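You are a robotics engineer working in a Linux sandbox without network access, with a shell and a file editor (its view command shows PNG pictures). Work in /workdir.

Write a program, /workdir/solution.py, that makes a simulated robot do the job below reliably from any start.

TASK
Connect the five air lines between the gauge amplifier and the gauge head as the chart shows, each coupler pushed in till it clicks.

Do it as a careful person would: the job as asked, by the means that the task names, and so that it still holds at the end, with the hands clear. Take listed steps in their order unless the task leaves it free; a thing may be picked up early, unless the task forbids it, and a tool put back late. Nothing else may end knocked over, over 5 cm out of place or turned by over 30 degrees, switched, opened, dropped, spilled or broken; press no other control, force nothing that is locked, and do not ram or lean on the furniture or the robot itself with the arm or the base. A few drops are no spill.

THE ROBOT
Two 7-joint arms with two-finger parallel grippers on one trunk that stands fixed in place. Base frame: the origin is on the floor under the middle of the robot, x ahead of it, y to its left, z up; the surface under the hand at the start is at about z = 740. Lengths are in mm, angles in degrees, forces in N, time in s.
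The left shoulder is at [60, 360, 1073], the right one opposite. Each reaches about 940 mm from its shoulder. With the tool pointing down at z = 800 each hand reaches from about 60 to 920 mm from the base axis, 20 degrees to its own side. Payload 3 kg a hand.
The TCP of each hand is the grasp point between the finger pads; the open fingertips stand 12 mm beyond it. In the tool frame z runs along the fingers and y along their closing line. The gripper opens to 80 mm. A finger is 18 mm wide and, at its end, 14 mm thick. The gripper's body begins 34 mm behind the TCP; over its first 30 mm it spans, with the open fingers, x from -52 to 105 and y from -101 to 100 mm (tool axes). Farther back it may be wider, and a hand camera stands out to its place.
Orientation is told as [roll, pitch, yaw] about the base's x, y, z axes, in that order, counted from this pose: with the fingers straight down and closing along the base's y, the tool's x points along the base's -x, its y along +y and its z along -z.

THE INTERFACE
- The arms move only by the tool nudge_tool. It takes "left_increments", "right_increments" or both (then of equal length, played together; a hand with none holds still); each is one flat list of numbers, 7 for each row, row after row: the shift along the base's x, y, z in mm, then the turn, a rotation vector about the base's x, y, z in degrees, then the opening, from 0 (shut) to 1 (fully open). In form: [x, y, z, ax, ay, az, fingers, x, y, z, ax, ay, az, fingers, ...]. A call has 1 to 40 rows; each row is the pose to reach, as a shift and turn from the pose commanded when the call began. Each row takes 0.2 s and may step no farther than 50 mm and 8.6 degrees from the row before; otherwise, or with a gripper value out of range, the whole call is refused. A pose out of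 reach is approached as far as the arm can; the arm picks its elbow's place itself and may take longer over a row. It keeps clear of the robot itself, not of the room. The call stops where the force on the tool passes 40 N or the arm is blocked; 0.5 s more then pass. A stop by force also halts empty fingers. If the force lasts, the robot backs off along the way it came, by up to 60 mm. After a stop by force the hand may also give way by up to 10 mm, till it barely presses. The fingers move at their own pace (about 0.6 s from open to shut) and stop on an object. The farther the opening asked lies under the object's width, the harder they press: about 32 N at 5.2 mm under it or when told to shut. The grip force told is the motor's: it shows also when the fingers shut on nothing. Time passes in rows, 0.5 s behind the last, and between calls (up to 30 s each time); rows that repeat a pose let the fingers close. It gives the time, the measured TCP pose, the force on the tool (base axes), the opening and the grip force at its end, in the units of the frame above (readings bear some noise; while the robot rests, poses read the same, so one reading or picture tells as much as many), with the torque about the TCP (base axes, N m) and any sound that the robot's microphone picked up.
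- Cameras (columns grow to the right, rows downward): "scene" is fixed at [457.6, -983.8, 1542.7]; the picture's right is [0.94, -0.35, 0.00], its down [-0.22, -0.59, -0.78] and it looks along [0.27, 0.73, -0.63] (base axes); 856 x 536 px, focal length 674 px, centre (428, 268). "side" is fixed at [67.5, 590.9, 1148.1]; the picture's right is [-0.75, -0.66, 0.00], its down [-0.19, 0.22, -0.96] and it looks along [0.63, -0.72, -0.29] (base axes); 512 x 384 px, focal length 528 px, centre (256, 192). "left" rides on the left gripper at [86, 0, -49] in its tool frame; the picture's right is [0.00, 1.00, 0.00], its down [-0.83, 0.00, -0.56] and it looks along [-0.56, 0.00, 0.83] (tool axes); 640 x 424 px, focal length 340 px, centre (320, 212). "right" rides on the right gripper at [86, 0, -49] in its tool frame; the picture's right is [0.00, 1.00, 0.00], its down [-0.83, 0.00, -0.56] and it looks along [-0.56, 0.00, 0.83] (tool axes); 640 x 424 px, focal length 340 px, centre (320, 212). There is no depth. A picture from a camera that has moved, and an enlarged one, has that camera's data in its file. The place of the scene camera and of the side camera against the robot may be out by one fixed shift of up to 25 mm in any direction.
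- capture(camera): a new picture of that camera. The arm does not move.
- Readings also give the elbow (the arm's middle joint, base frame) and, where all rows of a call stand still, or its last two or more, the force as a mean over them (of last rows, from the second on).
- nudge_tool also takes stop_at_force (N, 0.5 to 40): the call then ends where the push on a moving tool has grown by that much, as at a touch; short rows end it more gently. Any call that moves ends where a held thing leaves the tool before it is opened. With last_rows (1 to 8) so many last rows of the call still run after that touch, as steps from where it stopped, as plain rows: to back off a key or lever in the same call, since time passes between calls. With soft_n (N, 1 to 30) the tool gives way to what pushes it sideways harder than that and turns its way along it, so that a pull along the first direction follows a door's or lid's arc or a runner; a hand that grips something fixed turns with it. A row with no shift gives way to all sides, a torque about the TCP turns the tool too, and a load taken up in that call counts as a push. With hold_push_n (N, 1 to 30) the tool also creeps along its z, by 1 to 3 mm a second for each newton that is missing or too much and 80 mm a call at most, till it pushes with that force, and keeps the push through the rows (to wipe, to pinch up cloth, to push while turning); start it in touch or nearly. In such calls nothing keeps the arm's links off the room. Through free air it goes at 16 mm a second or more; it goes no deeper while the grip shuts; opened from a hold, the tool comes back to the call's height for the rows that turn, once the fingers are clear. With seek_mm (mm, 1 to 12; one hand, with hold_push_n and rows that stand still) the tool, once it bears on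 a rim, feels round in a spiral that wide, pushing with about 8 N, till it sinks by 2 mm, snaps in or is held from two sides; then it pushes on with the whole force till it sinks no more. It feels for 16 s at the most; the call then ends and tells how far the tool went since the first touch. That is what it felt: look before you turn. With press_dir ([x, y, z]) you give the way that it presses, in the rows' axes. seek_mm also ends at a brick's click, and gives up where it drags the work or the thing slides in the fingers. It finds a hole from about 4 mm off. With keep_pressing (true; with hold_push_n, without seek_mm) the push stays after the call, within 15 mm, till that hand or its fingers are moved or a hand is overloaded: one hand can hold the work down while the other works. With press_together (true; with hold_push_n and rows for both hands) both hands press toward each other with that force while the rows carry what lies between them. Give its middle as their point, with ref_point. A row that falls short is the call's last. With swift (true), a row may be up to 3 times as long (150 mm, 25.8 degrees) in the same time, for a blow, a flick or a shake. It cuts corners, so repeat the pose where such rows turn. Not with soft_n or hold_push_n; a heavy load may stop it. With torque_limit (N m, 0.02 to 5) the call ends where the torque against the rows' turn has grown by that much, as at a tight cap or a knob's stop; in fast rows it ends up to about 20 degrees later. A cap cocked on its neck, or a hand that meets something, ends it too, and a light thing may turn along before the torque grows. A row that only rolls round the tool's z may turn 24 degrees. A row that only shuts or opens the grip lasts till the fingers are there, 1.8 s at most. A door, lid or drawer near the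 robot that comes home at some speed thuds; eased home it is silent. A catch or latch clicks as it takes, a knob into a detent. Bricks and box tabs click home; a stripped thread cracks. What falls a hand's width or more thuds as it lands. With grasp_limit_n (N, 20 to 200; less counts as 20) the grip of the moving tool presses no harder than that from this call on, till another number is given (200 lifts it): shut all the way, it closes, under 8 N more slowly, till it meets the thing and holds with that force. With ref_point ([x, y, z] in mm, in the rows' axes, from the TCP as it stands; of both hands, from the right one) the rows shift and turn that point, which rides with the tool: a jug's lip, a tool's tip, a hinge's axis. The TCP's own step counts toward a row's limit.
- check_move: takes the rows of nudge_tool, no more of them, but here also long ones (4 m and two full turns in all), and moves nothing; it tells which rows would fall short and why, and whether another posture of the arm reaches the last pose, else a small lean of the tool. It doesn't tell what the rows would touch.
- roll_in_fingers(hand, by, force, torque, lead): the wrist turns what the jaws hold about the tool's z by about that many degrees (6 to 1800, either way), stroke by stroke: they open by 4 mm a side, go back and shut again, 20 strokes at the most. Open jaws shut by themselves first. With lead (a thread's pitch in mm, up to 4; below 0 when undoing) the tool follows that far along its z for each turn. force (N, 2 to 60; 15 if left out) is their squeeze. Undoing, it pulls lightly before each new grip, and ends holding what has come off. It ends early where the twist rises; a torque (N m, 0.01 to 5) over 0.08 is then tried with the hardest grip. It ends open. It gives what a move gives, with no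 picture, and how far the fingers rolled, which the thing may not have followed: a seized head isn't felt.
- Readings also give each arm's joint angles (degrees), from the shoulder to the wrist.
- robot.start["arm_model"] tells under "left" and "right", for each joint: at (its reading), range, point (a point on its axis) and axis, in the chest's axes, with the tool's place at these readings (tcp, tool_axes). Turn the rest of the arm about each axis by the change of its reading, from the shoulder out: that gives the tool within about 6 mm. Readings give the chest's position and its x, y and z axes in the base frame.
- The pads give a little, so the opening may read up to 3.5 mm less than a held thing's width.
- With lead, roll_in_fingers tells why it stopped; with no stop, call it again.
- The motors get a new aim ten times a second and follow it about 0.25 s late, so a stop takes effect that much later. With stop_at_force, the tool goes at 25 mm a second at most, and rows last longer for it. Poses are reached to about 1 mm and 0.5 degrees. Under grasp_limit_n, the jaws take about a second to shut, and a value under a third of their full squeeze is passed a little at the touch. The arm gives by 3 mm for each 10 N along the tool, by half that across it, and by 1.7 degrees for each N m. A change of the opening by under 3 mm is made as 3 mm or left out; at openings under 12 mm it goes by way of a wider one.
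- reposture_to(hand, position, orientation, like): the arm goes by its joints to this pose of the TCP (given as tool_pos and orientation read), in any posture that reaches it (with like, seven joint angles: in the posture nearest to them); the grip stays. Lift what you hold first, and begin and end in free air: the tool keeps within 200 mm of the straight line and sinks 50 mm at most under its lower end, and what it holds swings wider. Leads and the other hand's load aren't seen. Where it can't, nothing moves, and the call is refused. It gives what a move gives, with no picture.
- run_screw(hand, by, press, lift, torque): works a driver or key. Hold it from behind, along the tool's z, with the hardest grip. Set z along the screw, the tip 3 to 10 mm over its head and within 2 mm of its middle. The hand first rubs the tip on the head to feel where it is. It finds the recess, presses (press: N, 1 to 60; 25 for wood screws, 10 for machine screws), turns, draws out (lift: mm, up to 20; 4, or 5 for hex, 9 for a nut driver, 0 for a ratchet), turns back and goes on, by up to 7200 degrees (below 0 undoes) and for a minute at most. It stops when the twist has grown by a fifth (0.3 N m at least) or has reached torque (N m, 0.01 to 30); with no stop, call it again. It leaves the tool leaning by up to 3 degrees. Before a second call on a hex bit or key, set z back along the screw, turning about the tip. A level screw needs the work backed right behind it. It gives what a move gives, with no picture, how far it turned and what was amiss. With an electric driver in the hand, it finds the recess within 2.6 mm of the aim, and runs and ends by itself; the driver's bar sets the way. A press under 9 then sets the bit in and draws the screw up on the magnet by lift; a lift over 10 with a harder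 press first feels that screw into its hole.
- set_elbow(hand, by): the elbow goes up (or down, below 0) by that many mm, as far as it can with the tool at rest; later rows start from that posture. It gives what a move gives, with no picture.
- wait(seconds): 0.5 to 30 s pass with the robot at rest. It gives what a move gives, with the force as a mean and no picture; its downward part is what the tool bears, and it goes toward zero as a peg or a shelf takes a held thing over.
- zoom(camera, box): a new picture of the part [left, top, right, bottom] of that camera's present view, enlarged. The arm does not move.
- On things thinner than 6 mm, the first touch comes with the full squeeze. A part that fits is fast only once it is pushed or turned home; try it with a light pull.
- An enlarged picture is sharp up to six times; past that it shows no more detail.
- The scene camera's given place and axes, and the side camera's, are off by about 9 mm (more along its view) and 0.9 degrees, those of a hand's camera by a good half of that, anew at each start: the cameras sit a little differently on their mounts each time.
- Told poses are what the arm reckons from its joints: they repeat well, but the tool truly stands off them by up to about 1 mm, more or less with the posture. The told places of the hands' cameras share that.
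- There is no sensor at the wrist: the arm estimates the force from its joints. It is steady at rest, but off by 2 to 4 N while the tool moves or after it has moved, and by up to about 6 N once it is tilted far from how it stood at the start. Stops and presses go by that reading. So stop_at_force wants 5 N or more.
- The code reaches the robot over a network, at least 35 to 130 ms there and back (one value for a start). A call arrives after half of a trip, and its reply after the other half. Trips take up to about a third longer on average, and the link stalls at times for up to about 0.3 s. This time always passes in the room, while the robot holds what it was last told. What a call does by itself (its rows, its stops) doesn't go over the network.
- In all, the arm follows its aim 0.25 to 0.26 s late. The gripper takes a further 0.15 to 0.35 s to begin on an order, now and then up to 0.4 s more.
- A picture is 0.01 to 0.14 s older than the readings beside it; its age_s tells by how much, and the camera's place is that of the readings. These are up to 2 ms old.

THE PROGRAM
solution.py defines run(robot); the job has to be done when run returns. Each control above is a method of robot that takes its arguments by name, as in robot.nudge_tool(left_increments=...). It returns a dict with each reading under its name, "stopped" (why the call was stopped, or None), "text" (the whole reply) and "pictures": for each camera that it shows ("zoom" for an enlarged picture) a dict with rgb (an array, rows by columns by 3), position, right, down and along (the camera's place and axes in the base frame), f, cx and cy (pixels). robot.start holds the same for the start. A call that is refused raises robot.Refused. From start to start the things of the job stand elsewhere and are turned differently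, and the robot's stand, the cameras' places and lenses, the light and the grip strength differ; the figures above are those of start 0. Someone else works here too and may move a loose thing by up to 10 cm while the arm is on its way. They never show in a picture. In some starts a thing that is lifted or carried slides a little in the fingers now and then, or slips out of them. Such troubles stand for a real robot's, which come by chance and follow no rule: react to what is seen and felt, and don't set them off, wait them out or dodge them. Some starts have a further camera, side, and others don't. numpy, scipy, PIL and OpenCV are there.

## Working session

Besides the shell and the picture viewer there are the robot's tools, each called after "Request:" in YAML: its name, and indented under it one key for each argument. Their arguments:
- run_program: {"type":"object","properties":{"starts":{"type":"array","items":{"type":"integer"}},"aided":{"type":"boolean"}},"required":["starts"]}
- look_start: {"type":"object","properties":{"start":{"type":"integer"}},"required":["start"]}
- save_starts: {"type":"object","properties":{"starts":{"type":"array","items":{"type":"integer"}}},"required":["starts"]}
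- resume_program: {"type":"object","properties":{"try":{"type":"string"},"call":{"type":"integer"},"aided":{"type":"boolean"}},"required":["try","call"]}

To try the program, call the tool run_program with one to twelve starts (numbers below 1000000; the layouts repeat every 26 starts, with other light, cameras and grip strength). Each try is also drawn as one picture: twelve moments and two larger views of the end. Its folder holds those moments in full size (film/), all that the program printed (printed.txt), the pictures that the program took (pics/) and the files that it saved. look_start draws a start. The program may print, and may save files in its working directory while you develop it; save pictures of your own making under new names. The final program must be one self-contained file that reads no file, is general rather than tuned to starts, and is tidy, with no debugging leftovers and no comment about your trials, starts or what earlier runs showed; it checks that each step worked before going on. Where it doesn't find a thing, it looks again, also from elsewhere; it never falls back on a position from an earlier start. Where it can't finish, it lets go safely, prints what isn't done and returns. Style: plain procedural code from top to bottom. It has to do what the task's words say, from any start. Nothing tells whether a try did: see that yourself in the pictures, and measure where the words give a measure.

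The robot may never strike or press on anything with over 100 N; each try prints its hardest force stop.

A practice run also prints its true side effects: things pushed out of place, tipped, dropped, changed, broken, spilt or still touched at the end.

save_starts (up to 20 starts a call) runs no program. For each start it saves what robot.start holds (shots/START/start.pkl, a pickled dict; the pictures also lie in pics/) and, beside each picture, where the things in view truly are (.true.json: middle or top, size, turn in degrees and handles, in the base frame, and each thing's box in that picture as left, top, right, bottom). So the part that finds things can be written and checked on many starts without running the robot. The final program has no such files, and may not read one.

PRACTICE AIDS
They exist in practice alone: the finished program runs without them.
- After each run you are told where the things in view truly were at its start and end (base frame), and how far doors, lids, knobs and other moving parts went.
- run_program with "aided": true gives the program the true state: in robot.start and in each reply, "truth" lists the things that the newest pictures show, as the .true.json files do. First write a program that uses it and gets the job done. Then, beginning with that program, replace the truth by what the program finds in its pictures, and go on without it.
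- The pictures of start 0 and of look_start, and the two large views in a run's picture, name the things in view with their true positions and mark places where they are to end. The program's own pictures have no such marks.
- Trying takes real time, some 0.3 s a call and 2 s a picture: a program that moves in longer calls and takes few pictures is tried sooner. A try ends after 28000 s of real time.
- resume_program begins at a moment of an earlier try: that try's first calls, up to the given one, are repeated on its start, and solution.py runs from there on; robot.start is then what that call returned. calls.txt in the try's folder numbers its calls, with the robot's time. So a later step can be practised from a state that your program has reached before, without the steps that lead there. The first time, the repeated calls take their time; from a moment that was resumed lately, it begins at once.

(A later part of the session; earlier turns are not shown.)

```bash
cd /workdir && cat src/p4_motion.py src/p5_survey.py
```

```text
# ---------------------------------------------------------------- moving and looking

def other_hand(hand):
    return HANDS[hand == "left"]


def hand_pose(job, hand):
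    return np.array(job.reading[hand + "_tool_pos"], float), tool_axes(*job.reading[hand + "_orientation"])


def hand_force(job, hand):
    return np.array(job.reading[hand + "_contact_force"], float)


def rotation_between(start, end):
    return Rotation.from_matrix(end @ start.T).as_rotvec(degrees=True)


def rows_through(start, poses, step):
    """Shifts and turns, counted from the start pose, that lead through the poses."""
    rows, (place, axes) = [], start
    for next_place, next_axes in poses:
        swing = rotation_between(axes, next_axes)
        count = int(np.ceil(max(np.linalg.norm(next_place - place) / step, np.linalg.norm(swing) / min(8, step), 0.1)))
        for part in np.arange(1, count + 1) / count:
            rows.append(np.r_[place + part * (next_place - place) - start[0],
                              rotation_between(start[1], turn(part * swing) @ axes)])
        place, axes = next_place, next_axes
    return rows


def play(job, rows, **options):
    """Plays rows of shift and turn for one or both hands. False if the robot stopped them."""
    count = max(map(len, rows.values()))
    increments = {}
    for hand, own in rows.items():
        padded = list(own) + [own[-1]] * (count - len(own))
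        increments[hand + "_increments"] = [float(x) for row in padded for x in (*row, job.opening[hand] / 80)]
    job.reading = job.robot.nudge_tool(**increments, **options)
    job.snaps += "snap" in job.reading["text"]
    return not job.reading["stopped"]


def move_hands(job, paths, step=45.0, rest=1, **options):
    """Moves each hand through its poses. False if the robot stopped on the way."""
    rows = {hand: rows_through(hand_pose(job, hand), poses, step) for hand, poses in paths.items()}
    count = max(map(len, rows.values())) + rest
    rows = {hand: own + [own[-1]] * (count - len(own)) for hand, own in rows.items()}
    for first in range(0, count, 40):
        part = {}
        for hand, own in rows.items():
            base = own[first - 1] if first else np.zeros(6)
            part[hand] = [np.r_[row[:3] - base[:3], rotation_between(turn(base[3:]), turn(row[3:]))]
                          for row in own[first:first + 40]]
        if not play(job, part, **options):
            return False
    return True


def move(job, hand, *poses, **options):
    return move_hands(job, {hand: poses}, **options)


def move_alone(job, hand, *poses, **options):
    """Moves a hand through its poses while the other one gets out of its way."""
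    return move_hands(job, {hand: poses, other_hand(hand): [parking(other_hand(hand))]}, **options)


def set_opening(job, hand, opening):
    job.opening[hand] = opening
    play(job, {hand: [np.zeros(6)] * 4})
    return job.reading[hand + "_width"]


def look(job, hand):
    return make_view(job.robot.capture(camera=hand)["pictures"][hand], job.mount[hand])


def look_closer(job, hand, view, place, size):
    """An enlarged picture of what lies within a size of a place that the view shows."""
    height, width = view.rgb.shape[:2]
    half = np.clip(view.focal * size / np.linalg.norm(place - view.eye), 40, height / 2) * np.array([1.5, 1.0])
    middle = np.clip(project(view, place), half, np.array([width, height]) - half)
    box = [int(round(x)) for x in (*(middle - half), *(middle + half))]
    return make_view(job.robot.zoom(camera=hand, box=box)["pictures"]["zoom"], job.mount[hand])


def viewpoint(target, axes, distance):
    """The hand's pose from which its camera looks at a target."""
    return target - axes @ (CAMERA_PLACE + distance * CAMERA_SIGHT), axes


def lookout(hand, ahead=0, outward=0):
    return np.array([550.0 + ahead, (270.0 + outward) * SIDE[hand], 1160.0]), tool_axes(pitch=8)


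def parking(hand):
    return np.array([500.0, 450.0 * SIDE[hand], 1120.0]), tool_axes(pitch=8)


def rise(job, hand, height):
    """The pose straight above the hand's, at least at a height."""
    place, axes = hand_pose(job, hand)
    return place + max(height - place[2], 0) * UP, axes


def unwind(job, hand):
    """Brings an arm whose shoulder has wound itself up back to an easy posture."""
    if abs(job.reading[hand + "_joint angles"][0]) > 35:
        with suppress(job.robot.Refused):
            job.reading = job.robot.reposture_to(hand=hand, position=job.reading[hand + "_tool_pos"],
                                                 orientation=job.reading[hand + "_orientation"], like=EASY_POSTURE)


def in_reach(hand, place, axes):
    """Whether the arm is long enough for a pose, and its wrist turns far enough."""
    flange = place - 200 * axes[:, 2] - [60, 360 * SIDE[hand], 1073]
    wrist = flange - 88 * unit(flange - (flange @ axes[:, 2]) * axes[:, 2])
    return np.linalg.norm(wrist) < 707 and -150 < tool_yaw(axes) * SIDE[hand] < 128 + bearing(flange) * SIDE[hand]


# ---------------------------------------------------------------- getting to know the bench

def find_boxes(job):
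    """Rough poses of both boxes, by name; looks from further places till both are seen."""
    found = {}
    for ahead, aside, height in ((570, 185, 1010), (570, 330, 1030), (480, 185, 1060), (640, 200, 1040)):
        move_hands(job, {hand: [(np.array([ahead, aside * SIDE[hand], height]), tool_axes(pitch=-12))]
                         for hand in HANDS})
        rows = [box for hand in HANDS for box in find_port_rows(look(job, hand))]
        found.update({box.name: box for box in sorted(rows, key=lambda box: box.score)})
        if len(found) == 2:
            return found
    raise Unfinished("the amplifier and the gauge head were not both found")


def side_of(job, name):
    """The hand on whose side of the pair a box stands."""
    return "left" if job.boxes[name].face[1] == max(box.face[1] for box in job.boxes.values()) else "right"


def measure_box(job, name):
    """Looks at a box's rings from four sides, which also tells how that camera sits on its mount."""
    hand, box, mount = side_of(job, name), job.boxes[name], job.mount[side_of(job, name)]
    sightings, miss = [], np.inf
    for pitch, yaw in ((-22, 0), (-12, 32), (-12, -32), (0, 0)):
        move_alone(job, hand, viewpoint(box.face, tool_axes(0, pitch, box.yaw + yaw), 210), rest=2)
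        view = make_view(look(job, hand).picture, mount)
        if not sightings:
            box = next((row for row in find_port_rows(view) if row.name == name), box)
        sightings += measure_rings(view, box, 10)
        if sightings:
            box, mount, miss = fit_box(box, sightings, mount, job.fingertips[hand])
    move(job, hand, lookout(hand))
    if len(sightings) < 10 or miss > 0.5:
        return False
    portrait = changed(make_view(view.picture, mount), box=box)
    job.boxes[name], job.mount[hand] = changed(box, portrait=portrait), mount
    return True


def measure_boxes(job):
    for attempt in range(3):
        pictures = []
        for ahead, aside in ((585, 260), (545, 320), (505, 380)):
            move_hands(job, {hand: [(np.array([ahead + 15 * attempt, aside * SIDE[hand], 1020]), tool_axes(pitch=32))]
                             for hand in HANDS})
            pictures.append({hand: look(job, hand).picture for hand in HANDS})
        job.fingertips = {hand: find_fingertips([pair[hand] for pair in pictures]) for hand in HANDS}
        job.boxes = find_boxes(job)
        if all(measure_box(job, name) for name in job.boxes):
            return
    raise Unfinished("the ports could not be measured")


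def find_chart(job):
    for hand, ahead, aside, height, pitch, yaw in (
            ("right", 640, 400, 1080, -27, 15), ("right", 680, 520, 1080, -30, -5), ("right", 600, 300, 1120, -32, 10),
            ("left", 640, 400, 1080, -27, 15), ("left", 620, 150, 1120, -32, -10), ("right", 620, 150, 1120, -32, -10)):
        move(job, hand, (np.array([ahead, aside * SIDE[hand], height]), tool_axes(0, pitch, yaw * SIDE[hand])))
        chart = read_chart(look(job, hand), job.boxes)
        move(job, hand, lookout(hand))
        if chart:
            return chart
    raise Unfinished("the chart could not be read")


def seated_coupler(job, colour, name, depth=SEATED):
    """A coupler as it sits in its port, with its middle that far before the box's face."""
    box = job.boxes[name]
    port = port_place(box, job.chart.ports[colour][name])
    return Record(colour=colour, centre=port - depth * heading(box.yaw), axes=frame(box.yaw))


def fixtures(job):
    """Blocks for what hides the table: the boxes and the couplers that are plugged in."""
    seats = [seated_coupler(job, *end) for end in job.plugged]
    return ([block for box in job.boxes.values() for block in blocks_of(box)]
            + [(seat.centre, seat.axes, [-26, -9, -6], [12, 9, 6]) for seat in seats])


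def shows_in_port(job, views, colour, name):
    """Whether a sleeve of the colour shows before its port."""
    seat = seated_coupler(job, colour, name)
    sleeves = np.array([[(along, aside + shift, 5) for along in (-14, -10, -6, -2) for aside in (-3, 0, 3)]
                        for shift in range(-8, 9, 2)])
    return any(sample(view, view.shares[colour], seat.centre + sleeves @ seat.axes.T).mean(1).max() > 0.35
               for view in views)


def look_over(job, ahead, outward):
    """Pictures of the bench from both hands; brings the boxes' poses up to date."""
    job.opening = {hand: 20 for hand in HANDS}
    move_hands(job, {hand: [rise(job, hand, 920), lookout(hand, ahead, outward)] for hand in HANDS}, rest=2)
    for hand in HANDS:
        unwind(job, hand)
    views = {hand: look(job, hand) for hand in HANDS}
    for name, box in job.boxes.items():
        now = follow_box(views[side_of(job, name)], box)
        if now and (np.linalg.norm(now.face - box.face) > 6 or abs(now.yaw - box.yaw) > 2.5):
            job.boxes[name] = now
    return [find_colours(view, fixtures(job)) for view in views.values()]


def hidden_couplers(job):
    """Guesses at the couplers that don't show: each is where its hose, traced from the other end, leaves off."""
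    known, guesses = job.couplers + [seated_coupler(job, *end) for end in job.plugged], []
    for colour in COLOURS:
        ends = [one for one in known if one.colour == colour]
        stretches = trace_hose(job.hoses[colour], ends[0]) if len(ends) == 1 else []
        if len(stretches) > 1:
            way = unit(stretches[-1].place - stretches[-2].place)
            centre = (stretches[-1].place + 35 * way) * [1, 1, 0] + LYING_HEIGHT * UP
            guesses.append(Record(colour=colour, centre=centre, axes=frame(bearing(way)), likeness=0))
    return guesses


def survey(job):
    """Finds the plugged couplers, the loose ones and the hoses; looks from further places till all ten are clear."""
    views, found = [], []
    for ahead, outward in ((0, 0), (-70, -110), (70, 120), (110, -120)):
        views += look_over(job, ahead, outward)
        job.plugged = [end for end in job.entered if shows_in_port(job, views, *end)]
        counts = Counter(2 * list(COLOURS)) - Counter(colour for colour, _ in job.plugged)
        found += [one for view in views[-2:] for colour in counts for one in find_couplers(view, colour)]
        seats = [seated_coupler(job, *end) for end in job.plugged]
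        job.couplers = distinct([one for one in found if all(apart(one, seat) for seat in seats
                                                             if seat.colour == one.colour)], counts)
        if len(job.plugged) + sum(one.likeness > 0.5 for one in job.couplers) == 10:
            break
    hoses = [find_hoses(view) for view in views[:2]]
    job.hoses = {colour: np.concatenate([own[colour][own[colour][:, 1] * SIDE[hand] > -20]
                                         for hand, own in zip(HANDS, hoses)]) for colour in COLOURS}
    job.couplers += hidden_couplers(job)
    return views
```

```bash
cd /workdir && cat src/p6_grasp.py
```

```text
# ---------------------------------------------------------------- taking hold

@lru_cache
def hand_points(opening):
    """Points on the fingers, the gripper's body and its camera, in the tool's axes."""
    def lattice(xs, ys, zs):
        return [(x, sign * y, z) for x, y, z, sign in product(xs, ys, zs, (-1, 1))]

    pad = opening / 2
    return np.array(lattice((-9, 0, 9), (pad, pad + 7, pad + 14), (12,)) + lattice((-10, 10), (pad + 17,), (0,))
                    + lattice((-11, 11), (pad + 23,), (-20,)) + lattice((-20, 20), np.arange(10, 101, 10), (-34,))
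                    + lattice((-32, 32), (30, 65, 100), (-50, -100)) + lattice((-52,), (20,), (-55,))
                    + lattice((70, 88, 105), (6, 18), (-36,)), float)


def hand_clearance(pose, opening, blocks):
    return clearance(pose[0] + hand_points(opening) @ pose[1].T, blocks)


def solid_blocks(job):
    return [block for box in job.boxes.values() for block in blocks_of(box)] + [job.chart.block]


def coupler_blocks(job, taken):
    """Blocks for all couplers but the one that is being taken."""
    couplers = job.couplers + [seated_coupler(job, *end) for end in job.plugged]
    return [(one.centre, one.axes, [-24, -6, -8], [23, 6, 5]) for one in couplers
            if one.colour != taken.colour or np.linalg.norm(one.centre - taken.centre) > 25]


def proper_grip(coupler, pitch, roll=0):
    """The hand's pose that has a coupler's sleeve deep between the pads."""
    rolled = coupler.axes @ turn([roll, 0, 0])
    return coupler.centre + rolled @ [SLEEVE_GRIP, 0, GRIP_HEIGHT], rolled @ tool_axes(pitch=pitch)


def coupler_handles(coupler):
    """Where a coupler can be gripped, with the openings that suit each place and its drawback."""
    return [Record(part=part, place=coupler.centre + along * coupler.axes[:, 0], axes=coupler.axes @ frame(skew),
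                   openings=openings, drawback=drawback)
            for part, along, slant, openings, drawback in COUPLER_HANDLES for skew in {slant, -slant}]


def hose_handles(stretches):
    return [Record(part="hose", place=stretch.place - UP, axes=frame(stretch.yaw + skew), length=stretch.length,
                   openings=(16 + abs(skew) // 4,), drawback=stretch.length / 4 + abs(skew) / 3)
            for stretch in stretches if stretch.length < 440 for skew in (0, 35, -35)]


def plan_grasp(job, coupler, handles, hoses, hands, posture=None, flips=(0, 1), like=None):
    """The best grip on one of the handles that keeps the hand off everything else, or None.

    A grip is direct if it lets the coupler be taken to its port, where the hand is to stand in the posture given.
    A plan that replaces one like it keeps the hand turned about the same way.
    """
    solids, others = solid_blocks(job), coupler_blocks(job, coupler)
    foreign = np.concatenate([points for colour, points in hoses.items() if colour != coupler.colour])
    pitches = (0, -8, 12, 20) + ((posture.pitch,) if posture else ())
    best = None
    for handle in sorted(handles, key=lambda handle: handle.drawback):
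        if best and best.cost <= handle.drawback:
            break
        along, aside, _ = abs((foreign - handle.place) @ handle.axes).T
        across = np.sum((along < 12) & (aside < 6)) > 3 and handle.place[2] < LYING_HEIGHT + 2
        for opening, roll, pitch, flip, hand in product(handle.openings, (0, 6, -6, 11, -11, 16, -16, 21, -21),
                                                        pitches, flips, hands):
            beside = np.sum((along < 12) & (aside < opening / 2 + 16)) > 3
            rolled = handle.axes @ turn([roll, 0, 0])
            tool = rolled @ tool_axes(0, pitch, 180 * flip)
            points = hand_points(opening) @ tool.T
            lowest = TABLE + (4.6 if beside else 0.8)
            height = max(GRIP_HEIGHT, (lowest - handle.place[2] - points[:, 2].min()) / rolled[2, 2])
            direct = bool(posture) and hand == posture.hand and pitch <= 0 and not flip
            cost = (handle.drawback + 50 * across + abs(roll) + 2 * (height - GRIP_HEIGHT) + 8 * flip
                    + (6 * (pitch != posture.pitch) if direct else job.detour + abs(pitch) / 8)
                    + 3 * (opening != handle.openings[0]) + 5 * (hand != hands[0]))
            if height > (11.4 if handle.part == "hose" else 13.5) or (best and best.cost <= cost):
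                continue
            if like and abs(tool_yaw(tool) - tool_yaw(like.pose[1])) > 85:
                continue
            tcp = handle.place + height * rolled[:, 2]
            points = tcp + points
            if in_reach(hand, tcp, tool) and clearance(points, solids) > 4 and clearance(points, others) > 3:
                best = Record(hand=hand, pose=(tcp, tool), opening=opening, handle=handle, direct=direct,
                              coupler=changed(coupler, axes=rolled), cost=cost)
    return best


def look_down(job, grasp):
    """A picture of the place that the hand is to grip, from as straight above it as the arm can."""
    hand, place = grasp.hand, grasp.handle.place
    axes = tool_axes(0, 22, tool_yaw(grasp.pose[1]))
    above = place * [1, 1, 0] + (TABLE + 250) * UP - axes @ CAMERA_PLACE
    back = unit((lookout(hand)[0] - above) * [1, 1, 0])
    poses = [(above + distance * back, axes) for distance in range(0, 101, 20)]
    pose = next((pose for pose in poses if in_reach(hand, *pose)), (grasp.pose[0] + 150 * UP, grasp.pose[1]))
    job.opening[hand] = grasp.opening
    move_alone(job, hand, rise(job, hand, 900), pose, rest=2)
    return find_colours(look(job, hand), fixtures(job))


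def hover(job, grasp):
    """Brings the open fingers to just above the place of a grasp. False if there is none or the way is barred."""
    if not grasp:
        return False
    job.opening[grasp.hand] = grasp.opening
    tcp, tool = grasp.pose
    return move(job, grasp.hand, (tcp + 110 * UP, tool), (tcp + 35 * UP, tool), rest=2)


def close_on(job, grasp, thinnest, thickest):
    """Lowers the hand and shuts it. Returns the grasp as it came out, or None if it holds no such thing."""
    hand, (tcp, tool) = grasp.hand, grasp.pose
    job.opening[hand] = grasp.opening
    move(job, hand, (tcp + 22 * UP, tool))
    move(job, hand, (tcp, tool), step=4, stop_at_force=10)
    width = set_opening(job, hand, 0) if hand_pose(job, hand)[0][2] < tcp[2] + 4 else 0
    if thinnest < width < thickest:
        return changed(grasp, pose=hand_pose(job, hand), width=width)
    let_go(job, hand, grasp.opening)
    withdraw(job, hand)
    return None


def pick_coupler(job, coupler, grasp, posture=None):
    """Grips a coupler. Returns the grasp, with the coupler as it was seen last, or None."""
    views = [look_down(job, grasp)]
    near = [one for one in find_couplers(views[0], coupler.colour) if np.linalg.norm(one.centre - coupler.centre) < 25]
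    if not near:
        return None
    coupler = fit_coupler(max(near, key=lambda one: one.likeness), views, [2, 2, 0.5, 1, 6])
    hoses = find_hoses(views[0])
    grasp = plan_grasp(job, coupler, coupler_handles(coupler), hoses, [grasp.hand], posture, like=grasp)
    if not hover(job, grasp):
        return None
    views.append(find_colours(look(job, grasp.hand), fixtures(job)))
    coupler = fit_coupler(coupler, views, [1.5, 1.5, 3, 4, 3])
    if coupler_likeness(views[1], coupler.colour, coupler.centre[None], coupler.axes[None])[0] < 0.1:
        return None
    grasp = plan_grasp(job, coupler, coupler_handles(coupler), hoses, [grasp.hand], posture, like=grasp)
    return grasp and close_on(job, grasp, 5, 22)


def pick_hose(job, coupler, grasp):
    """Grips the hose of a coupler near the place planned. Returns the grasp, or None."""
    hoses = find_hoses(look_down(job, grasp))
    place = grasp.handle.place
    hose = hoses[coupler.colour][np.linalg.norm(hoses[coupler.colour] - place, axis=1) < 70]
    stretches = trace_hose(hose, changed(coupler, centre=place + 100 * unit(coupler.centre - place)))
    grasp = plan_grasp(job, coupler, hose_handles(stretches), hoses, [grasp.hand], like=grasp)
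    return close_on(job, grasp, 1.2, 6) if hover(job, grasp) else None


def holding(job, grasp):
    return job.reading[grasp.hand + "_width"] > 0.45 * grasp.width


def carried(grasp, thing, centre, axes):
    """The hand's pose that brings a thing, as it lay when the hand stood at the grasp's pose, to a new pose."""
    swing = axes @ thing.axes.T
    return centre + swing @ (grasp.pose[0] - thing.centre), swing @ grasp.pose[1]


def levelled(coupler):
    return changed(coupler, axes=frame(bearing(coupler.axes[:, 0])))


def held_coupler(job, grasp):
    """The coupler where it is now if it has not slid in the fingers."""
    place, axes = hand_pose(job, grasp.hand)
    swing = axes @ grasp.pose[1].T
    return changed(grasp.coupler, centre=place + swing @ (grasp.coupler.centre - grasp.pose[0]),
                   axes=swing @ grasp.coupler.axes)


def let_go(job, hand, opening):
    set_opening(job, hand, opening)
    place, axes = hand_pose(job, hand)
    move(job, hand, (place + 30 * UP, axes), step=15, rest=0)


def withdraw(job, hand):
    """Takes a hand up from among the hoses, and shakes off one that has caught on a finger."""
    for swing in (25, -50, 50):
        if move(job, hand, rise(job, hand, 1040 if job.plugged else 830), step=20, stop_at_force=LIGHT):
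            return
        place, axes = hand_pose(job, hand)
        job.opening[hand] = 80 if job.opening[hand] < 80 else 10
        move(job, hand, (place - np.clip(place[2] - 830, 0, 80) * UP, turn(swing * UP) @ axes), step=15, rest=4)


def anchor_of(job, coupler):
    """Where the other end of a coupler's line is, and whether it is plugged in."""
    for colour, name in job.plugged:
        if colour == coupler.colour:
            return seated_coupler(job, colour, name, 90).centre, True
    others = [one.centre for one in job.couplers if one.colour == coupler.colour]
    other = max(others, key=lambda centre: np.linalg.norm(centre - coupler.centre), default=coupler.centre)
    if np.linalg.norm(other - coupler.centre) < 30:
        other = coupler.centre - LINE_SPAN * coupler.axes[:, 0]
    return other, False


def crowding(job, coupler):
    """A function that tells how badly a coupler with the given middle and heading would lie among the others."""
    hoses = [points for colour, points in job.hoses.items() if colour != coupler.colour]
    couplers = [origin + np.outer((-20, 0, 25), axes[:, 0]) for origin, axes, _, _ in coupler_blocks(job, coupler)]
    clutter = cKDTree(np.concatenate(hoses + couplers + [np.zeros((1, 3))]))

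    def cost(centre, way):
        room = clutter.query(centre + np.outer((-20, -10, 10), way))[0].min()
        return 5 * max(42 - room, 0) + 0.75 * max(500 - centre[0], 0) + 10 * max(475 - centre[0], 0)

    return cost


def free_spot(job, grasp, posture):
    """The hand's pose that lays the held coupler in an open place, to be taken anew in a posture; or None."""
    coupler, here = grasp.coupler, held_coupler(job, grasp).centre
    anchor, fast = anchor_of(job, coupler)
    solids, crowded, spots = solid_blocks(job), crowding(job, coupler), []
    for x, y in product(np.arange(475, 720, 12), np.arange(-540, 541, 15)):
        centre = np.array([x, y, LYING_HEIGHT])
        span, slant = np.linalg.norm(centre - anchor), abs(bearing(centre - anchor))
        yaw = np.clip(slant, 70, 85) * np.sign(y - anchor[1])
        if span < (460 if fast else LINE_SPAN + 150):
            cost = (np.linalg.norm(centre - here) / 4 + crowded(centre, heading(yaw)) + 3 * max(slant - 105, 0)
                    + abs(span - (435 if fast else LINE_SPAN - 10)) / 3 + max(span - LINE_SPAN, 0))
            spots.append((cost, Record(centre=centre, axes=frame(yaw))))
    for _, spot in sorted(spots, key=lambda entry: entry[0]):
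        now, then = carried(grasp, levelled(coupler), spot.centre, spot.axes), proper_grip(spot, posture.pitch)
        if (abs(tool_yaw(now[1]) - tool_yaw(grasp.pose[1])) < 150 and in_reach(grasp.hand, *now)
                and in_reach(posture.hand, *then) and hand_clearance(now, 26, solids) > 10
                and hand_clearance(then, 26, solids) > 15):
            return now
    return None


def towing_spot(job, grasp, coupler, length):
    """The hand's pose that pulls a line, held at a length from a coupler, so that this trails into the open."""
    (tcp, tool), (anchor, fast) = grasp.pose, anchor_of(job, coupler)
    trail = (length + np.linalg.norm(coupler.centre - tcp)) / 2
    tether = max(np.linalg.norm(anchor - tcp), LINE_SPAN - 110 - length) + (10 if fast else 350)
    solids, crowded, spots = solid_blocks(job), crowding(job, coupler), []
    for x, y in product(np.arange(495, 680, 15), np.arange(-540, 541, 20)):
        place = np.array([x, y, tcp[2]])
        way, span = unit(coupler.centre - place), np.linalg.norm(coupler.centre - place)
        centre = place + min(trail, span) * way
        if np.linalg.norm(anchor - place) < tether and in_reach(grasp.hand, place, tool):
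            gap = clearance(centre[None], solids)
            cost = (5 * max(70 - gap, 0) + max(125 - gap, 0) + crowded(centre, way) / 2
                    + 4 * max(trail + 60 - span, 0) + np.linalg.norm(place - tcp) / 2)
            spots += [(cost, (place, tool))] * int(hand_clearance((place, tool), 26, solids) > 6)
    return min(spots, key=lambda entry: entry[0])[1] if spots else None


def lay_down(job, grasp, spot):
    """Puts the held part down at a pose of the hand or, if its hose is caught, where it lay; then lets go of it.

    A hose is given some slack and plenty of room, as it would stay hooked on a finger otherwise.
    """
    hand, by_hose = grasp.hand, grasp.width < 6
    for tcp, tool in (spot or grasp.pose, grasp.pose):
        place, axes = hand_pose(job, hand)
        way, level = unit((tcp - place) * [1, 1, 0] + 0.01), max(tcp[2] + 28, place[2]) * UP
        path = [(place * [1, 1, 0] + level + 10 * way, axes), (tcp * [1, 1, 0] + level, tool),
                (tcp + 22 * UP - 18 * by_hose * way, tool)]
        limit = LIGHT if np.linalg.norm(rotation_between(axes, tool)) < 20 else GENTLE
        if move(job, hand, *path, step=20, stop_at_force=limit) or not holding(job, grasp):
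            break
    place, axes = hand_pose(job, hand)
    if holding(job, grasp):
        move(job, hand, (place + (tcp[2] + (6 if by_hose else 1) - place[2]) * UP, axes), step=5, stop_at_force=10)
    roomy = by_hose and hand_clearance(hand_pose(job, hand), 50, solid_blocks(job)) > 3
    let_go(job, hand, 50 if roomy else grasp.opening)
    withdraw(job, hand)
```

```bash
cd /workdir && cat src/p7_plug.py src/p8_main.py
```

```text
# ---------------------------------------------------------------- plugging in

def plugging_posture(job, coupler, name):
    """The hand for a port, its pitch, its roll about the port's axis and how far it can twist from there."""
    seat, own = seated_coupler(job, coupler.colour, name, SEATED - 2), side_of(job, name)
    solids, others = solid_blocks(job), coupler_blocks(job, coupler)

    def fits(posture):
        for roll in posture.roll + posture.twist * np.array([-1, 0, 1]):
            tcp, tool = proper_grip(seat, posture.pitch, roll)
            points = tcp + hand_points(16) @ tool.T
            if not (in_reach(posture.hand, tcp, tool) and points[:, 2].min() > TABLE + 12
                    and clearance(points, solids) > 2.5 and clearance(points, others) > 5):
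                return False
        return True

    postures = [Record(hand=hand, pitch=pitch, roll=roll, twist=twist) for hand, pitch, roll, twist
                in product(HANDS, (-8, -15, -21), range(-21, 22, 3), (12, 9, 6, 3))]
    postures.sort(key=lambda one: 20 * (one.hand != own) + (one.pitch + 8) ** 2 / 16 + abs(one.roll) - 4 * one.twist)
    return next(filter(fits, postures), None)


def on_sleeve(job, hand):
    """Whether the fingers stand as far apart as on a sleeve; the hex is thicker and the boot thinner."""
    return SLEEVE_WIDTHS[0] < job.reading[hand + "_width"] < SLEEVE_WIDTHS[1]


def check_grip(job, grasp, view, posture):
    """The grasp as an enlarged picture shows it now, and whether it is fit for plugging in."""
    if not on_sleeve(job, grasp.hand):
        return grasp, False
    place, axes = hand_pose(job, grasp.hand)
    guess = held_coupler(job, grasp)
    ahead = unit(guess.axes[:, 0] - (guess.axes[:, 0] @ axes[:, 1]) * axes[:, 1])
    guess = changed(guess, centre=guess.centre - ((guess.centre - place) @ axes[:, 1]) * axes[:, 1],
                    axes=np.stack([ahead, axes[:, 1], np.cross(ahead, axes[:, 1])], 1))
    closer = look_closer(job, grasp.hand, view, guess.centre - 8 * ahead, 16)
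    coupler = fit_coupler(guess, [closer], [1.5, 0.7, 2.5, 5, 0.5], in_hand=True)
    along, _, below = (place - coupler.centre) @ coupler.axes
    pitch = -np.degrees(np.arcsin(coupler.axes[:, 0] @ axes[:, 2]))
    fit = -16.5 < along < -8 and 1 < below < 9.5 and -9 < pitch - posture.pitch < 6
    return changed(grasp, coupler=coupler, pose=(place, axes)), fit


def regrip(job, grasp, box, posture):
    """Rests the held coupler on a box's top, loosens the fingers and takes it properly."""
    hand, ahead = grasp.hand, heading(box.yaw)
    for back, aside in product((42, 30), np.array([0, 40, 80]) * SIDE[hand]):
        centre = box.face + frame(box.yaw) @ [back, aside, BOX_HEIGHT - PORT_HEIGHT + LYING_HEIGHT - TABLE]
        resting = changed(grasp.coupler, centre=centre, axes=frame(box.yaw))
        tcp, tool = carried(grasp, grasp.coupler, centre + UP, resting.axes)
        beyond = tcp + 10 * ahead + 10 * UP, tool
        proper = proper_grip(changed(resting, centre=centre + 0.5 * UP), posture.pitch)
        if in_reach(hand, *beyond) and in_reach(hand, *proper) and hand_clearance(beyond, 16, blocks_of(box)[1:]) > 5:
            break
    if not move(job, hand, beyond, step=20, stop_at_force=GENTLE) or not holding(job, grasp):
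        return grasp
    move(job, hand, (tcp + 6 * UP, tool), (tcp, tool), step=3, stop_at_force=8)
    opening, slid = 15.8 if abs((tcp - proper[0]) @ ahead) < 7 and on_sleeve(job, hand) else 20, 0
    for _ in range(3):
        set_opening(job, hand, opening)
        move(job, hand, (proper[0] - slid * ahead, proper[1]), step=3, stop_at_force=10)
        width = set_opening(job, hand, 0)
        grasp = changed(grasp, coupler=changed(resting, centre=centre - slid * ahead), pose=hand_pose(job, hand))
        opening, slid = 20, slid + (13 if width > SLEEVE_WIDTHS[1] else -12)
        if on_sleeve(job, hand) or not -13 < slid < 27:
            break
    return grasp


def sight_port(job, view, colour, name):
    """Brings the box's pose up to date from a picture taken over the port. False if it doesn't show."""
    box, index = follow_box(view, job.boxes[name]), job.chart.ports[colour][name]
    if not box:
        return False
    nearest = sorted(range(5), key=lambda other: abs(other - index))[:3]
    for _, other, pixel in measure_rings(view, box, 5, nearest)[:1]:
        ray, port = np.append(pixel - view.middle, view.focal) @ view.axes, port_place(box, other)
        box = changed(box, face=box.face + view.eye + ray * (port[2] - view.eye[2]) / ray[2] - port)
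    job.boxes[name] = box
    return True


def depth_of(job, grasp, name):
    """How far the held coupler's middle is from being seated."""
    seat = seated_coupler(job, grasp.coupler.colour, name)
    return (seat.centre - held_coupler(job, grasp).centre) @ seat.axes[:, 0]


def enter_port(job, grasp, name, posture):
    """Feeds the nipple into the port, trying around the aim where it meets the rim."""
    hand, seat = grasp.hand, seated_coupler(job, grasp.coupler.colour, name)

    def pose(*offset):
        return carried(grasp, grasp.coupler, seat.centre + seat.axes @ offset, seat.axes @ turn([posture.roll, 0, 0]))

    path = [pose(-26, 0, 30), pose(-20, 0, 0)]
    for aside, up in ((0, 0), (0, 3), (0, -3), (3.5, 0), (-3.5, 0)):
        move(job, hand, *path, pose(-18, aside, up), step=20, rest=2)
        if not holding(job, grasp):
            return False
        free = hand_force(job, hand)
        for short in (10.5, 7.5, 4.5):
            move(job, hand, pose(-short, aside, up), step=3)
            if (free - hand_force(job, hand)) @ seat.axes[:, 0] > 9:
                break
        if depth_of(job, grasp, name) < 10.5:
            return True
        path = [pose(-18, aside, up)]
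    move(job, hand, pose(-24, 0, 0), step=6)
    return False


def push_home(job, grasp, name, posture):
    """Presses the coupler in, turning it a little to and fro, till it clicks, and lets go of it.

    The push grows while the coupler sticks and eases where the box gives way.
    False if it hasn't clicked and a light pull brings it out again; then it is still in the hand.
    """
    hand, ahead, end = grasp.hand, heading(job.boxes[name].yaw), (grasp.coupler.colour, name)
    rows = [np.r_[0, 0, 0, part * posture.twist * ahead] for part in (0.5, 1, 0.5, 0, -0.5, -1, -0.5, 0, 0)]
    push, depth, snaps = 9.0, depth_of(job, grasp, name), job.snaps
    for _ in range(25):
        clicked = job.snaps > snaps
        offset = held_coupler(job, grasp).centre - hand_pose(job, hand)[0]
        done = play(job, {hand: rows}, hold_push_n=push, press_dir=ahead.tolist(),
                    ref_point=(offset - (offset @ ahead) * ahead).tolist())
        before, depth = depth, depth_of(job, grasp, name)
        if clicked or depth < (-0.5 if job.snaps > snaps else -7) or not done or not holding(job, grasp):
            break
        if before - depth < 0.5:
            push = min(push + 1.5, 25)
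        elif before - depth > 0.8 and depth < 0.5:
            push = max(push - 1.5, 6)
    clicked = job.snaps > snaps
    if not clicked and holding(job, grasp):
        place, axes = hand_pose(job, hand)
        move(job, hand, (place - 3 * ahead, axes))
        if move(job, hand, (place - (24 - min(depth, 0)) * ahead, axes), step=3, stop_at_force=LIGHT):
            job.entered.pop(end, None)
            return False
    job.entered[end] = clicked
    let_go(job, hand, 24)
    return True


def carry_over(job, grasp, name, aside):
    """Brings the held coupler to high above its port. False if its hose is caught or it has slipped away."""
    hand, seat = grasp.hand, seated_coupler(job, grasp.coupler.colour, name)
    place, axes = hand_pose(job, hand)
    clear = place + 25 * UP - 5 * held_coupler(job, grasp).axes[:, 0], axes
    over = carried(grasp, grasp.coupler, seat.centre + seat.axes @ [-26, aside, 105], seat.axes)
    return holding(job, grasp) and move(job, hand, clear, over, step=20, rest=2, stop_at_force=GENTLE)


def plug_in(job, grasp, name, posture):
    """Carries the held coupler to its port and pushes it home. False if it didn't go in."""
    for aside in np.array([-24, -24, 24, -24]) * SIDE[side_of(job, name)]:
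        if not carry_over(job, grasp, name, aside):
            return False
        view = look(job, grasp.hand)
        if holding(job, grasp) and sight_port(job, view, grasp.coupler.colour, name):
            grasp, fit = check_grip(job, grasp, view, posture)
            if not fit:
                grasp = regrip(job, grasp, job.boxes[name], posture)
            elif enter_port(job, grasp, name, posture):
                if push_home(job, grasp, name, posture):
                    return True
                break
    carry_over(job, grasp, name, 0)
    return False


def press_again(job, colour, name):
    """Grips a coupler that sits in its port but has not clicked, and pushes it home or else takes it out."""
    posture = plugging_posture(job, seated_coupler(job, colour, name), name)
    if not posture:
        return
    hand, posture = posture.hand, changed(posture, twist=0.6 * posture.twist)
    job.opening[hand] = 24
    tcp, tool = proper_grip(seated_coupler(job, colour, name), posture.pitch)
    move_alone(job, hand, (tcp + 105 * UP, tool), rest=2)
    if not sight_port(job, look(job, hand), colour, name):
        return
    coupler = seated_coupler(job, colour, name, SEATED + 3)
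    tcp, tool = proper_grip(coupler, posture.pitch, posture.roll)
    reached = move(job, hand, (tcp - 30 * tool[:, 2], tool), (tcp, tool), step=8, stop_at_force=10)
    width = set_opening(job, hand, 0) if reached else 0
    grasp = Record(hand=hand, coupler=coupler, width=width, pose=hand_pose(job, hand), opening=26)
    if width < SLEEVE_WIDTHS[0]:
        let_go(job, hand, 24)
    elif not push_home(job, grasp, name, posture):
        carry_over(job, grasp, name, 0)
        lay_down(job, grasp, free_spot(job, grasp, posture))


# ---------------------------------------------------------------- the job

class Unfinished(Exception):
    """The job cannot go on."""


def stands_on_hose(box):
    return box.face[2] + abs(box.slope) * 2 * PORT_PITCH > TABLE + PORT_HEIGHT + 2.3


def push_box(job, name, face, yaw):
    """Slides a box backward to a pose, with the open fingers high on its face."""
    hand, box = side_of(job, name), job.boxes[name]

    def pose(face, yaw, back, up=0):
        level = face * [1, 1, 0] + (TABLE + 57 + up) * UP
        return level + frame(yaw) @ [back - 5, 40 * SIDE[hand], 0], tool_axes(0, -20, yaw)

    job.opening[hand] = 80
    move_alone(job, hand, pose(box.face, box.yaw, -25, 100))
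    if move(job, hand, pose(box.face, box.yaw, -25, 40), pose(box.face, box.yaw, -12), step=15):
        move(job, hand, pose(face, yaw, 0), step=3, rest=2)
        job.boxes[name] = changed(box, face=face, yaw=yaw)
    move(job, hand, pose(face, yaw, -25), pose(face, yaw, -40, 100), step=25)


def haul_out(job, box):
    """Pulls a short way toward the robot on the line whose hose runs under a box from its outer side."""
    hand = side_of(job, box.name)
    corner = box.face + SIDE[hand] * BOX_WIDTH / 2 * heading(box.yaw + 90)
    trails = [(clearance(one.centre - np.outer(np.arange(25, 260, 10), one.axes[:, 0]), blocks_of(box)), one)
              for one in job.couplers if (one.centre - corner) @ (corner - box.face) > 0]
    gap, coupler = min(trails, key=lambda trail: trail[0], default=(np.inf, None))
    grasp = gap < 25 and plan_grasp(job, coupler, coupler_handles(coupler), job.hoses, [hand], flips=[1])
    grasp = grasp and pick_coupler(job, coupler, grasp)
    if not grasp:
        return
    level = levelled(grasp.coupler)
    span, end = np.linalg.norm((level.centre - corner)[:2]), box.yaw + SIDE[hand] * 165
    swing = [(span - 10, yaw) for yaw in np.linspace(bearing(level.centre - corner), end, 9)[1:]]
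    pull = [(distance, end) for distance in np.arange(span + 5, span + 70, 15)]
    move(job, hand, (grasp.pose[0] + 25 * UP - 8 * level.axes[:, 0], grasp.pose[1]), step=10)
    strained = 0
    for distance, yaw in swing + pull:
        move(job, hand, carried(grasp, level, corner + distance * heading(yaw) + 8 * UP, frame(yaw)), step=6, rest=2)
        strained += np.linalg.norm(hand_force(job, hand)) > 8
        if strained == 3 or not holding(job, grasp):
            break
    lay_down(job, grasp, free_spot(job, grasp, Record(hand=hand, pitch=-8)))


def free_lines(job):
    """Gets each box off the hose that it stands on: slides it back a little and, if need be, pulls on the hose.

    The pull draws the box forward again, so that it stays near its place.
    """
    for name, home in list(job.boxes.items()):
        for back, swing, haul in ((18, 0, False), (27, 6, False)) + ((0, 0, True), (27, 6, False)) * 3:
            if not stands_on_hose(job.boxes[name]):
                break
            if haul:
                survey(job)
                haul_out(job, job.boxes[name])
                look_over(job, 0, 0)
            else:
                push_box(job, name, home.face + back * heading(home.yaw), home.yaw - swing * SIDE[side_of(job, name)])
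            job.opening = {hand: 80 for hand in HANDS}
            measure_box(job, name)


def hands_near(coupler):
    return sorted(HANDS, key=lambda hand: -SIDE[hand] * coupler.centre[1])


def plan_rake(job, coupler, stretches, hands):
    """The first stretch of a hose behind which the shut fingers can stand before a box, with their pose; or None.

    The hand's way from there must not cross another line that is plugged in.
    """
    solids, others = solid_blocks(job), coupler_blocks(job, coupler)
    tied = np.concatenate([job.hoses[colour] for colour, _ in job.plugged if colour != coupler.colour] + [[UP]])
    for stretch, hand in product(stretches, hands):
        box = min(job.boxes.values(), key=lambda box: clearance(stretch.place[None], blocks_of(box)))
        pose = stretch.place * [1, 1, 0] + 13 * heading(box.yaw) + (TABLE + 14.8) * UP, tool_axes(0, -15, box.yaw)
        lane = [(pose[0], frame(box.yaw), [-195, -35, -50], [15, 35, 50])]
        if (abs(heading(stretch.yaw) @ heading(box.yaw)) < 0.5 and clearance(stretch.place[None], solids) < 100
                and in_reach(hand, *pose) and hand_clearance(pose, 0, solids + others) > 3
                and clearance(tied, lane) > 0):
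            return Record(hand=hand, pose=pose, length=stretch.length)
    return None


def rake_out(job, rake):
    """Sweeps a hose that lies too near to a box to be gripped toward the robot."""
    hand, (tcp, tool) = rake.hand, rake.pose
    job.opening[hand] = 0
    move_alone(job, hand, (tcp + 150 * UP, tool))
    if move(job, hand, (tcp + 70 * UP, tool)):
        move(job, hand, (tcp, tool), step=5, stop_at_force=10)
        move(job, hand, (tcp + 85 * unit(tool[:, 0] * [1, 1, 0]), tool), step=5, stop_at_force=LIGHT)
        place, axes = hand_pose(job, hand)
        move(job, hand, (place + 0.12 * (tcp - place), axes))
    let_go(job, hand, 4)
    withdraw(job, hand)


def bring_out(job, coupler, skip):
    """Draws a coupler that can't be gripped into the open, by its hose or else by its line's other coupler.

    So many of the hose's first stretches are left out.
    """
    stretches = trace_hose(job.hoses[coupler.colour], coupler)[skip:]
    rake = plan_rake(job, coupler, stretches, hands_near(coupler))
    grasp = plan_grasp(job, coupler, hose_handles(stretches), job.hoses, hands_near(coupler))
    twins = [one for one in job.couplers if one.colour == coupler.colour and one is not coupler and one.likeness]
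    if rake and not (grasp and grasp.handle.length < 1.6 * rake.length + 30):
        return rake_out(job, rake)
    far_end = twins and plan_grasp(job, twins[0], coupler_handles(twins[0]), job.hoses, hands_near(twins[0]))
    if far_end and not (grasp and grasp.handle.length < 250):
        grasp, length = pick_coupler(job, twins[0], far_end), LINE_SPAN
    elif grasp:
        grasp, length = pick_hose(job, coupler, grasp), grasp.handle.length
    if grasp:
        lay_down(job, grasp, towing_spot(job, grasp, coupler, length))


def couplers_in_the_way(job, colour):
    """How many of the other loose couplers a line would lie across once it is plugged in."""
    one, other = (seated_coupler(job, colour, name).centre for name in job.boxes)
    angles = np.linspace(0.01, np.pi - 0.01, 40)[:, None]
    depth = 290 - 0.35 * np.linalg.norm(one - other)
    bow = (one + other + np.cos(angles) * (one - other)) / 2 - depth * np.sin(angles) ** 0.7 * heading(0)
    return sum(np.linalg.norm((bow - loose.centre)[:, :2], axis=1).min() < 35
               for loose in job.couplers if loose.colour != colour)


def next_end(job):
    """The loose coupler that is best taken next and the box that it is to go to, or None.

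    A line that is begun is finished first; then the space before the boxes is cleared, the nearest coupler first,
    without burying others. An end that has been tried often is put off.
    """
    ends = []
    for colour in COLOURS:
        names = sorted((name for name in job.boxes if (colour, name) not in job.plugged),
                       key=lambda name: job.boxes[name].face[1])
        loose = sorted((one for one in job.couplers if one.colour == colour), key=lambda one: one.centre[1])
        rank = 1000 if len(names) == 1 else -130 * couplers_in_the_way(job, colour)
        if len(loose) < len(names):
            names = [names[int(one.axes[1, 0] > 0)] for one in loose]
        for coupler, name in zip(loose, names):
            tries, gap = job.tries[colour, name], min(clearance(coupler.centre[None], solid_blocks(job)), 125)
            nearness = max(one.centre[0] for one in loose) + 0.1 * coupler.centre[0] - 3 * gap
            if tries < MOST_TRIES:
                ends.append((rank + 400 * (tries > 0) + nearness - 1500 * (tries // 5), coupler, name))
    return max(ends, key=lambda end: end[0])[1:] if ends else None


def work_on(job, coupler, name):
    """Plugs a coupler in, or else moves it to where it can be taken better."""
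    end = coupler.colour, name
    job.tries[end] += 1
    job.detour = min(20 + 15 * job.tries[end], 60)
    posture = plugging_posture(job, coupler, name)
    if not posture:
        return
    hands = coupler.likeness and job.misses[end] < 2 and [posture.hand, other_hand(posture.hand)]
    grasp = hands and plan_grasp(job, coupler, coupler_handles(coupler), job.hoses, hands, posture)
    if not grasp or (grasp.cost > 100 and job.tries[end] % 3):
        bring_out(job, coupler, 2 * (job.tries[end] // 3))
        job.misses[end] = 0
        return
    doubtful, grasp = grasp.cost > 50, pick_coupler(job, coupler, grasp, posture)
    job.misses[end] = 0 if grasp else job.misses[end] + 1 + doubtful
    if grasp and not (grasp.direct and plug_in(job, grasp, name, posture)):
        lay_down(job, grasp, free_spot(job, grasp, posture))


def connect_lines(job):
    while True:
        survey(job)
        unclicked = next((end for end in job.plugged if not job.entered[end]), None)
        if unclicked and job.misses[unclicked] < 3:
            job.misses[unclicked] += 1
            press_again(job, *unclicked)
        elif unclicked:
            del job.entered[unclicked]
        elif end := next_end(job):
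            work_on(job, *end)
        else:
            return


def clear_hands(job):
    """Sets down whatever a hand still holds and takes both hands up and away."""
    for hand in HANDS:
        if job.opening[hand] == 0:
            place, axes = hand_pose(job, hand)
            move(job, hand, (place + (LYING_HEIGHT + 8 - place[2]) * UP, axes), step=5, stop_at_force=10)
            let_go(job, hand, 26)
    move_hands(job, {hand: [rise(job, hand, 920), lookout(hand)] for hand in HANDS})


def run(robot):
    job = Record(robot=robot, reading=robot.start, opening={hand: 80 for hand in HANDS}, snaps=0,
                 mount={hand: np.zeros(6) for hand in HANDS}, entered={}, plugged=[], tries=Counter(), misses=Counter(),
                 detour=30)
    try:
        measure_boxes(job)
        job.chart = find_chart(job)
        free_lines(job)
        connect_lines(job)
    except (Unfinished, robot.Refused) as trouble:
        print("Stopped early:", trouble)
    clear_hands(job)
    for colour, name in product(COLOURS, BOX_BLOCKS):
        if (colour, name) not in job.plugged or not job.entered.get((colour, name)):
            print(f"Not done: the {colour} line is not connected to the {name}.")
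```

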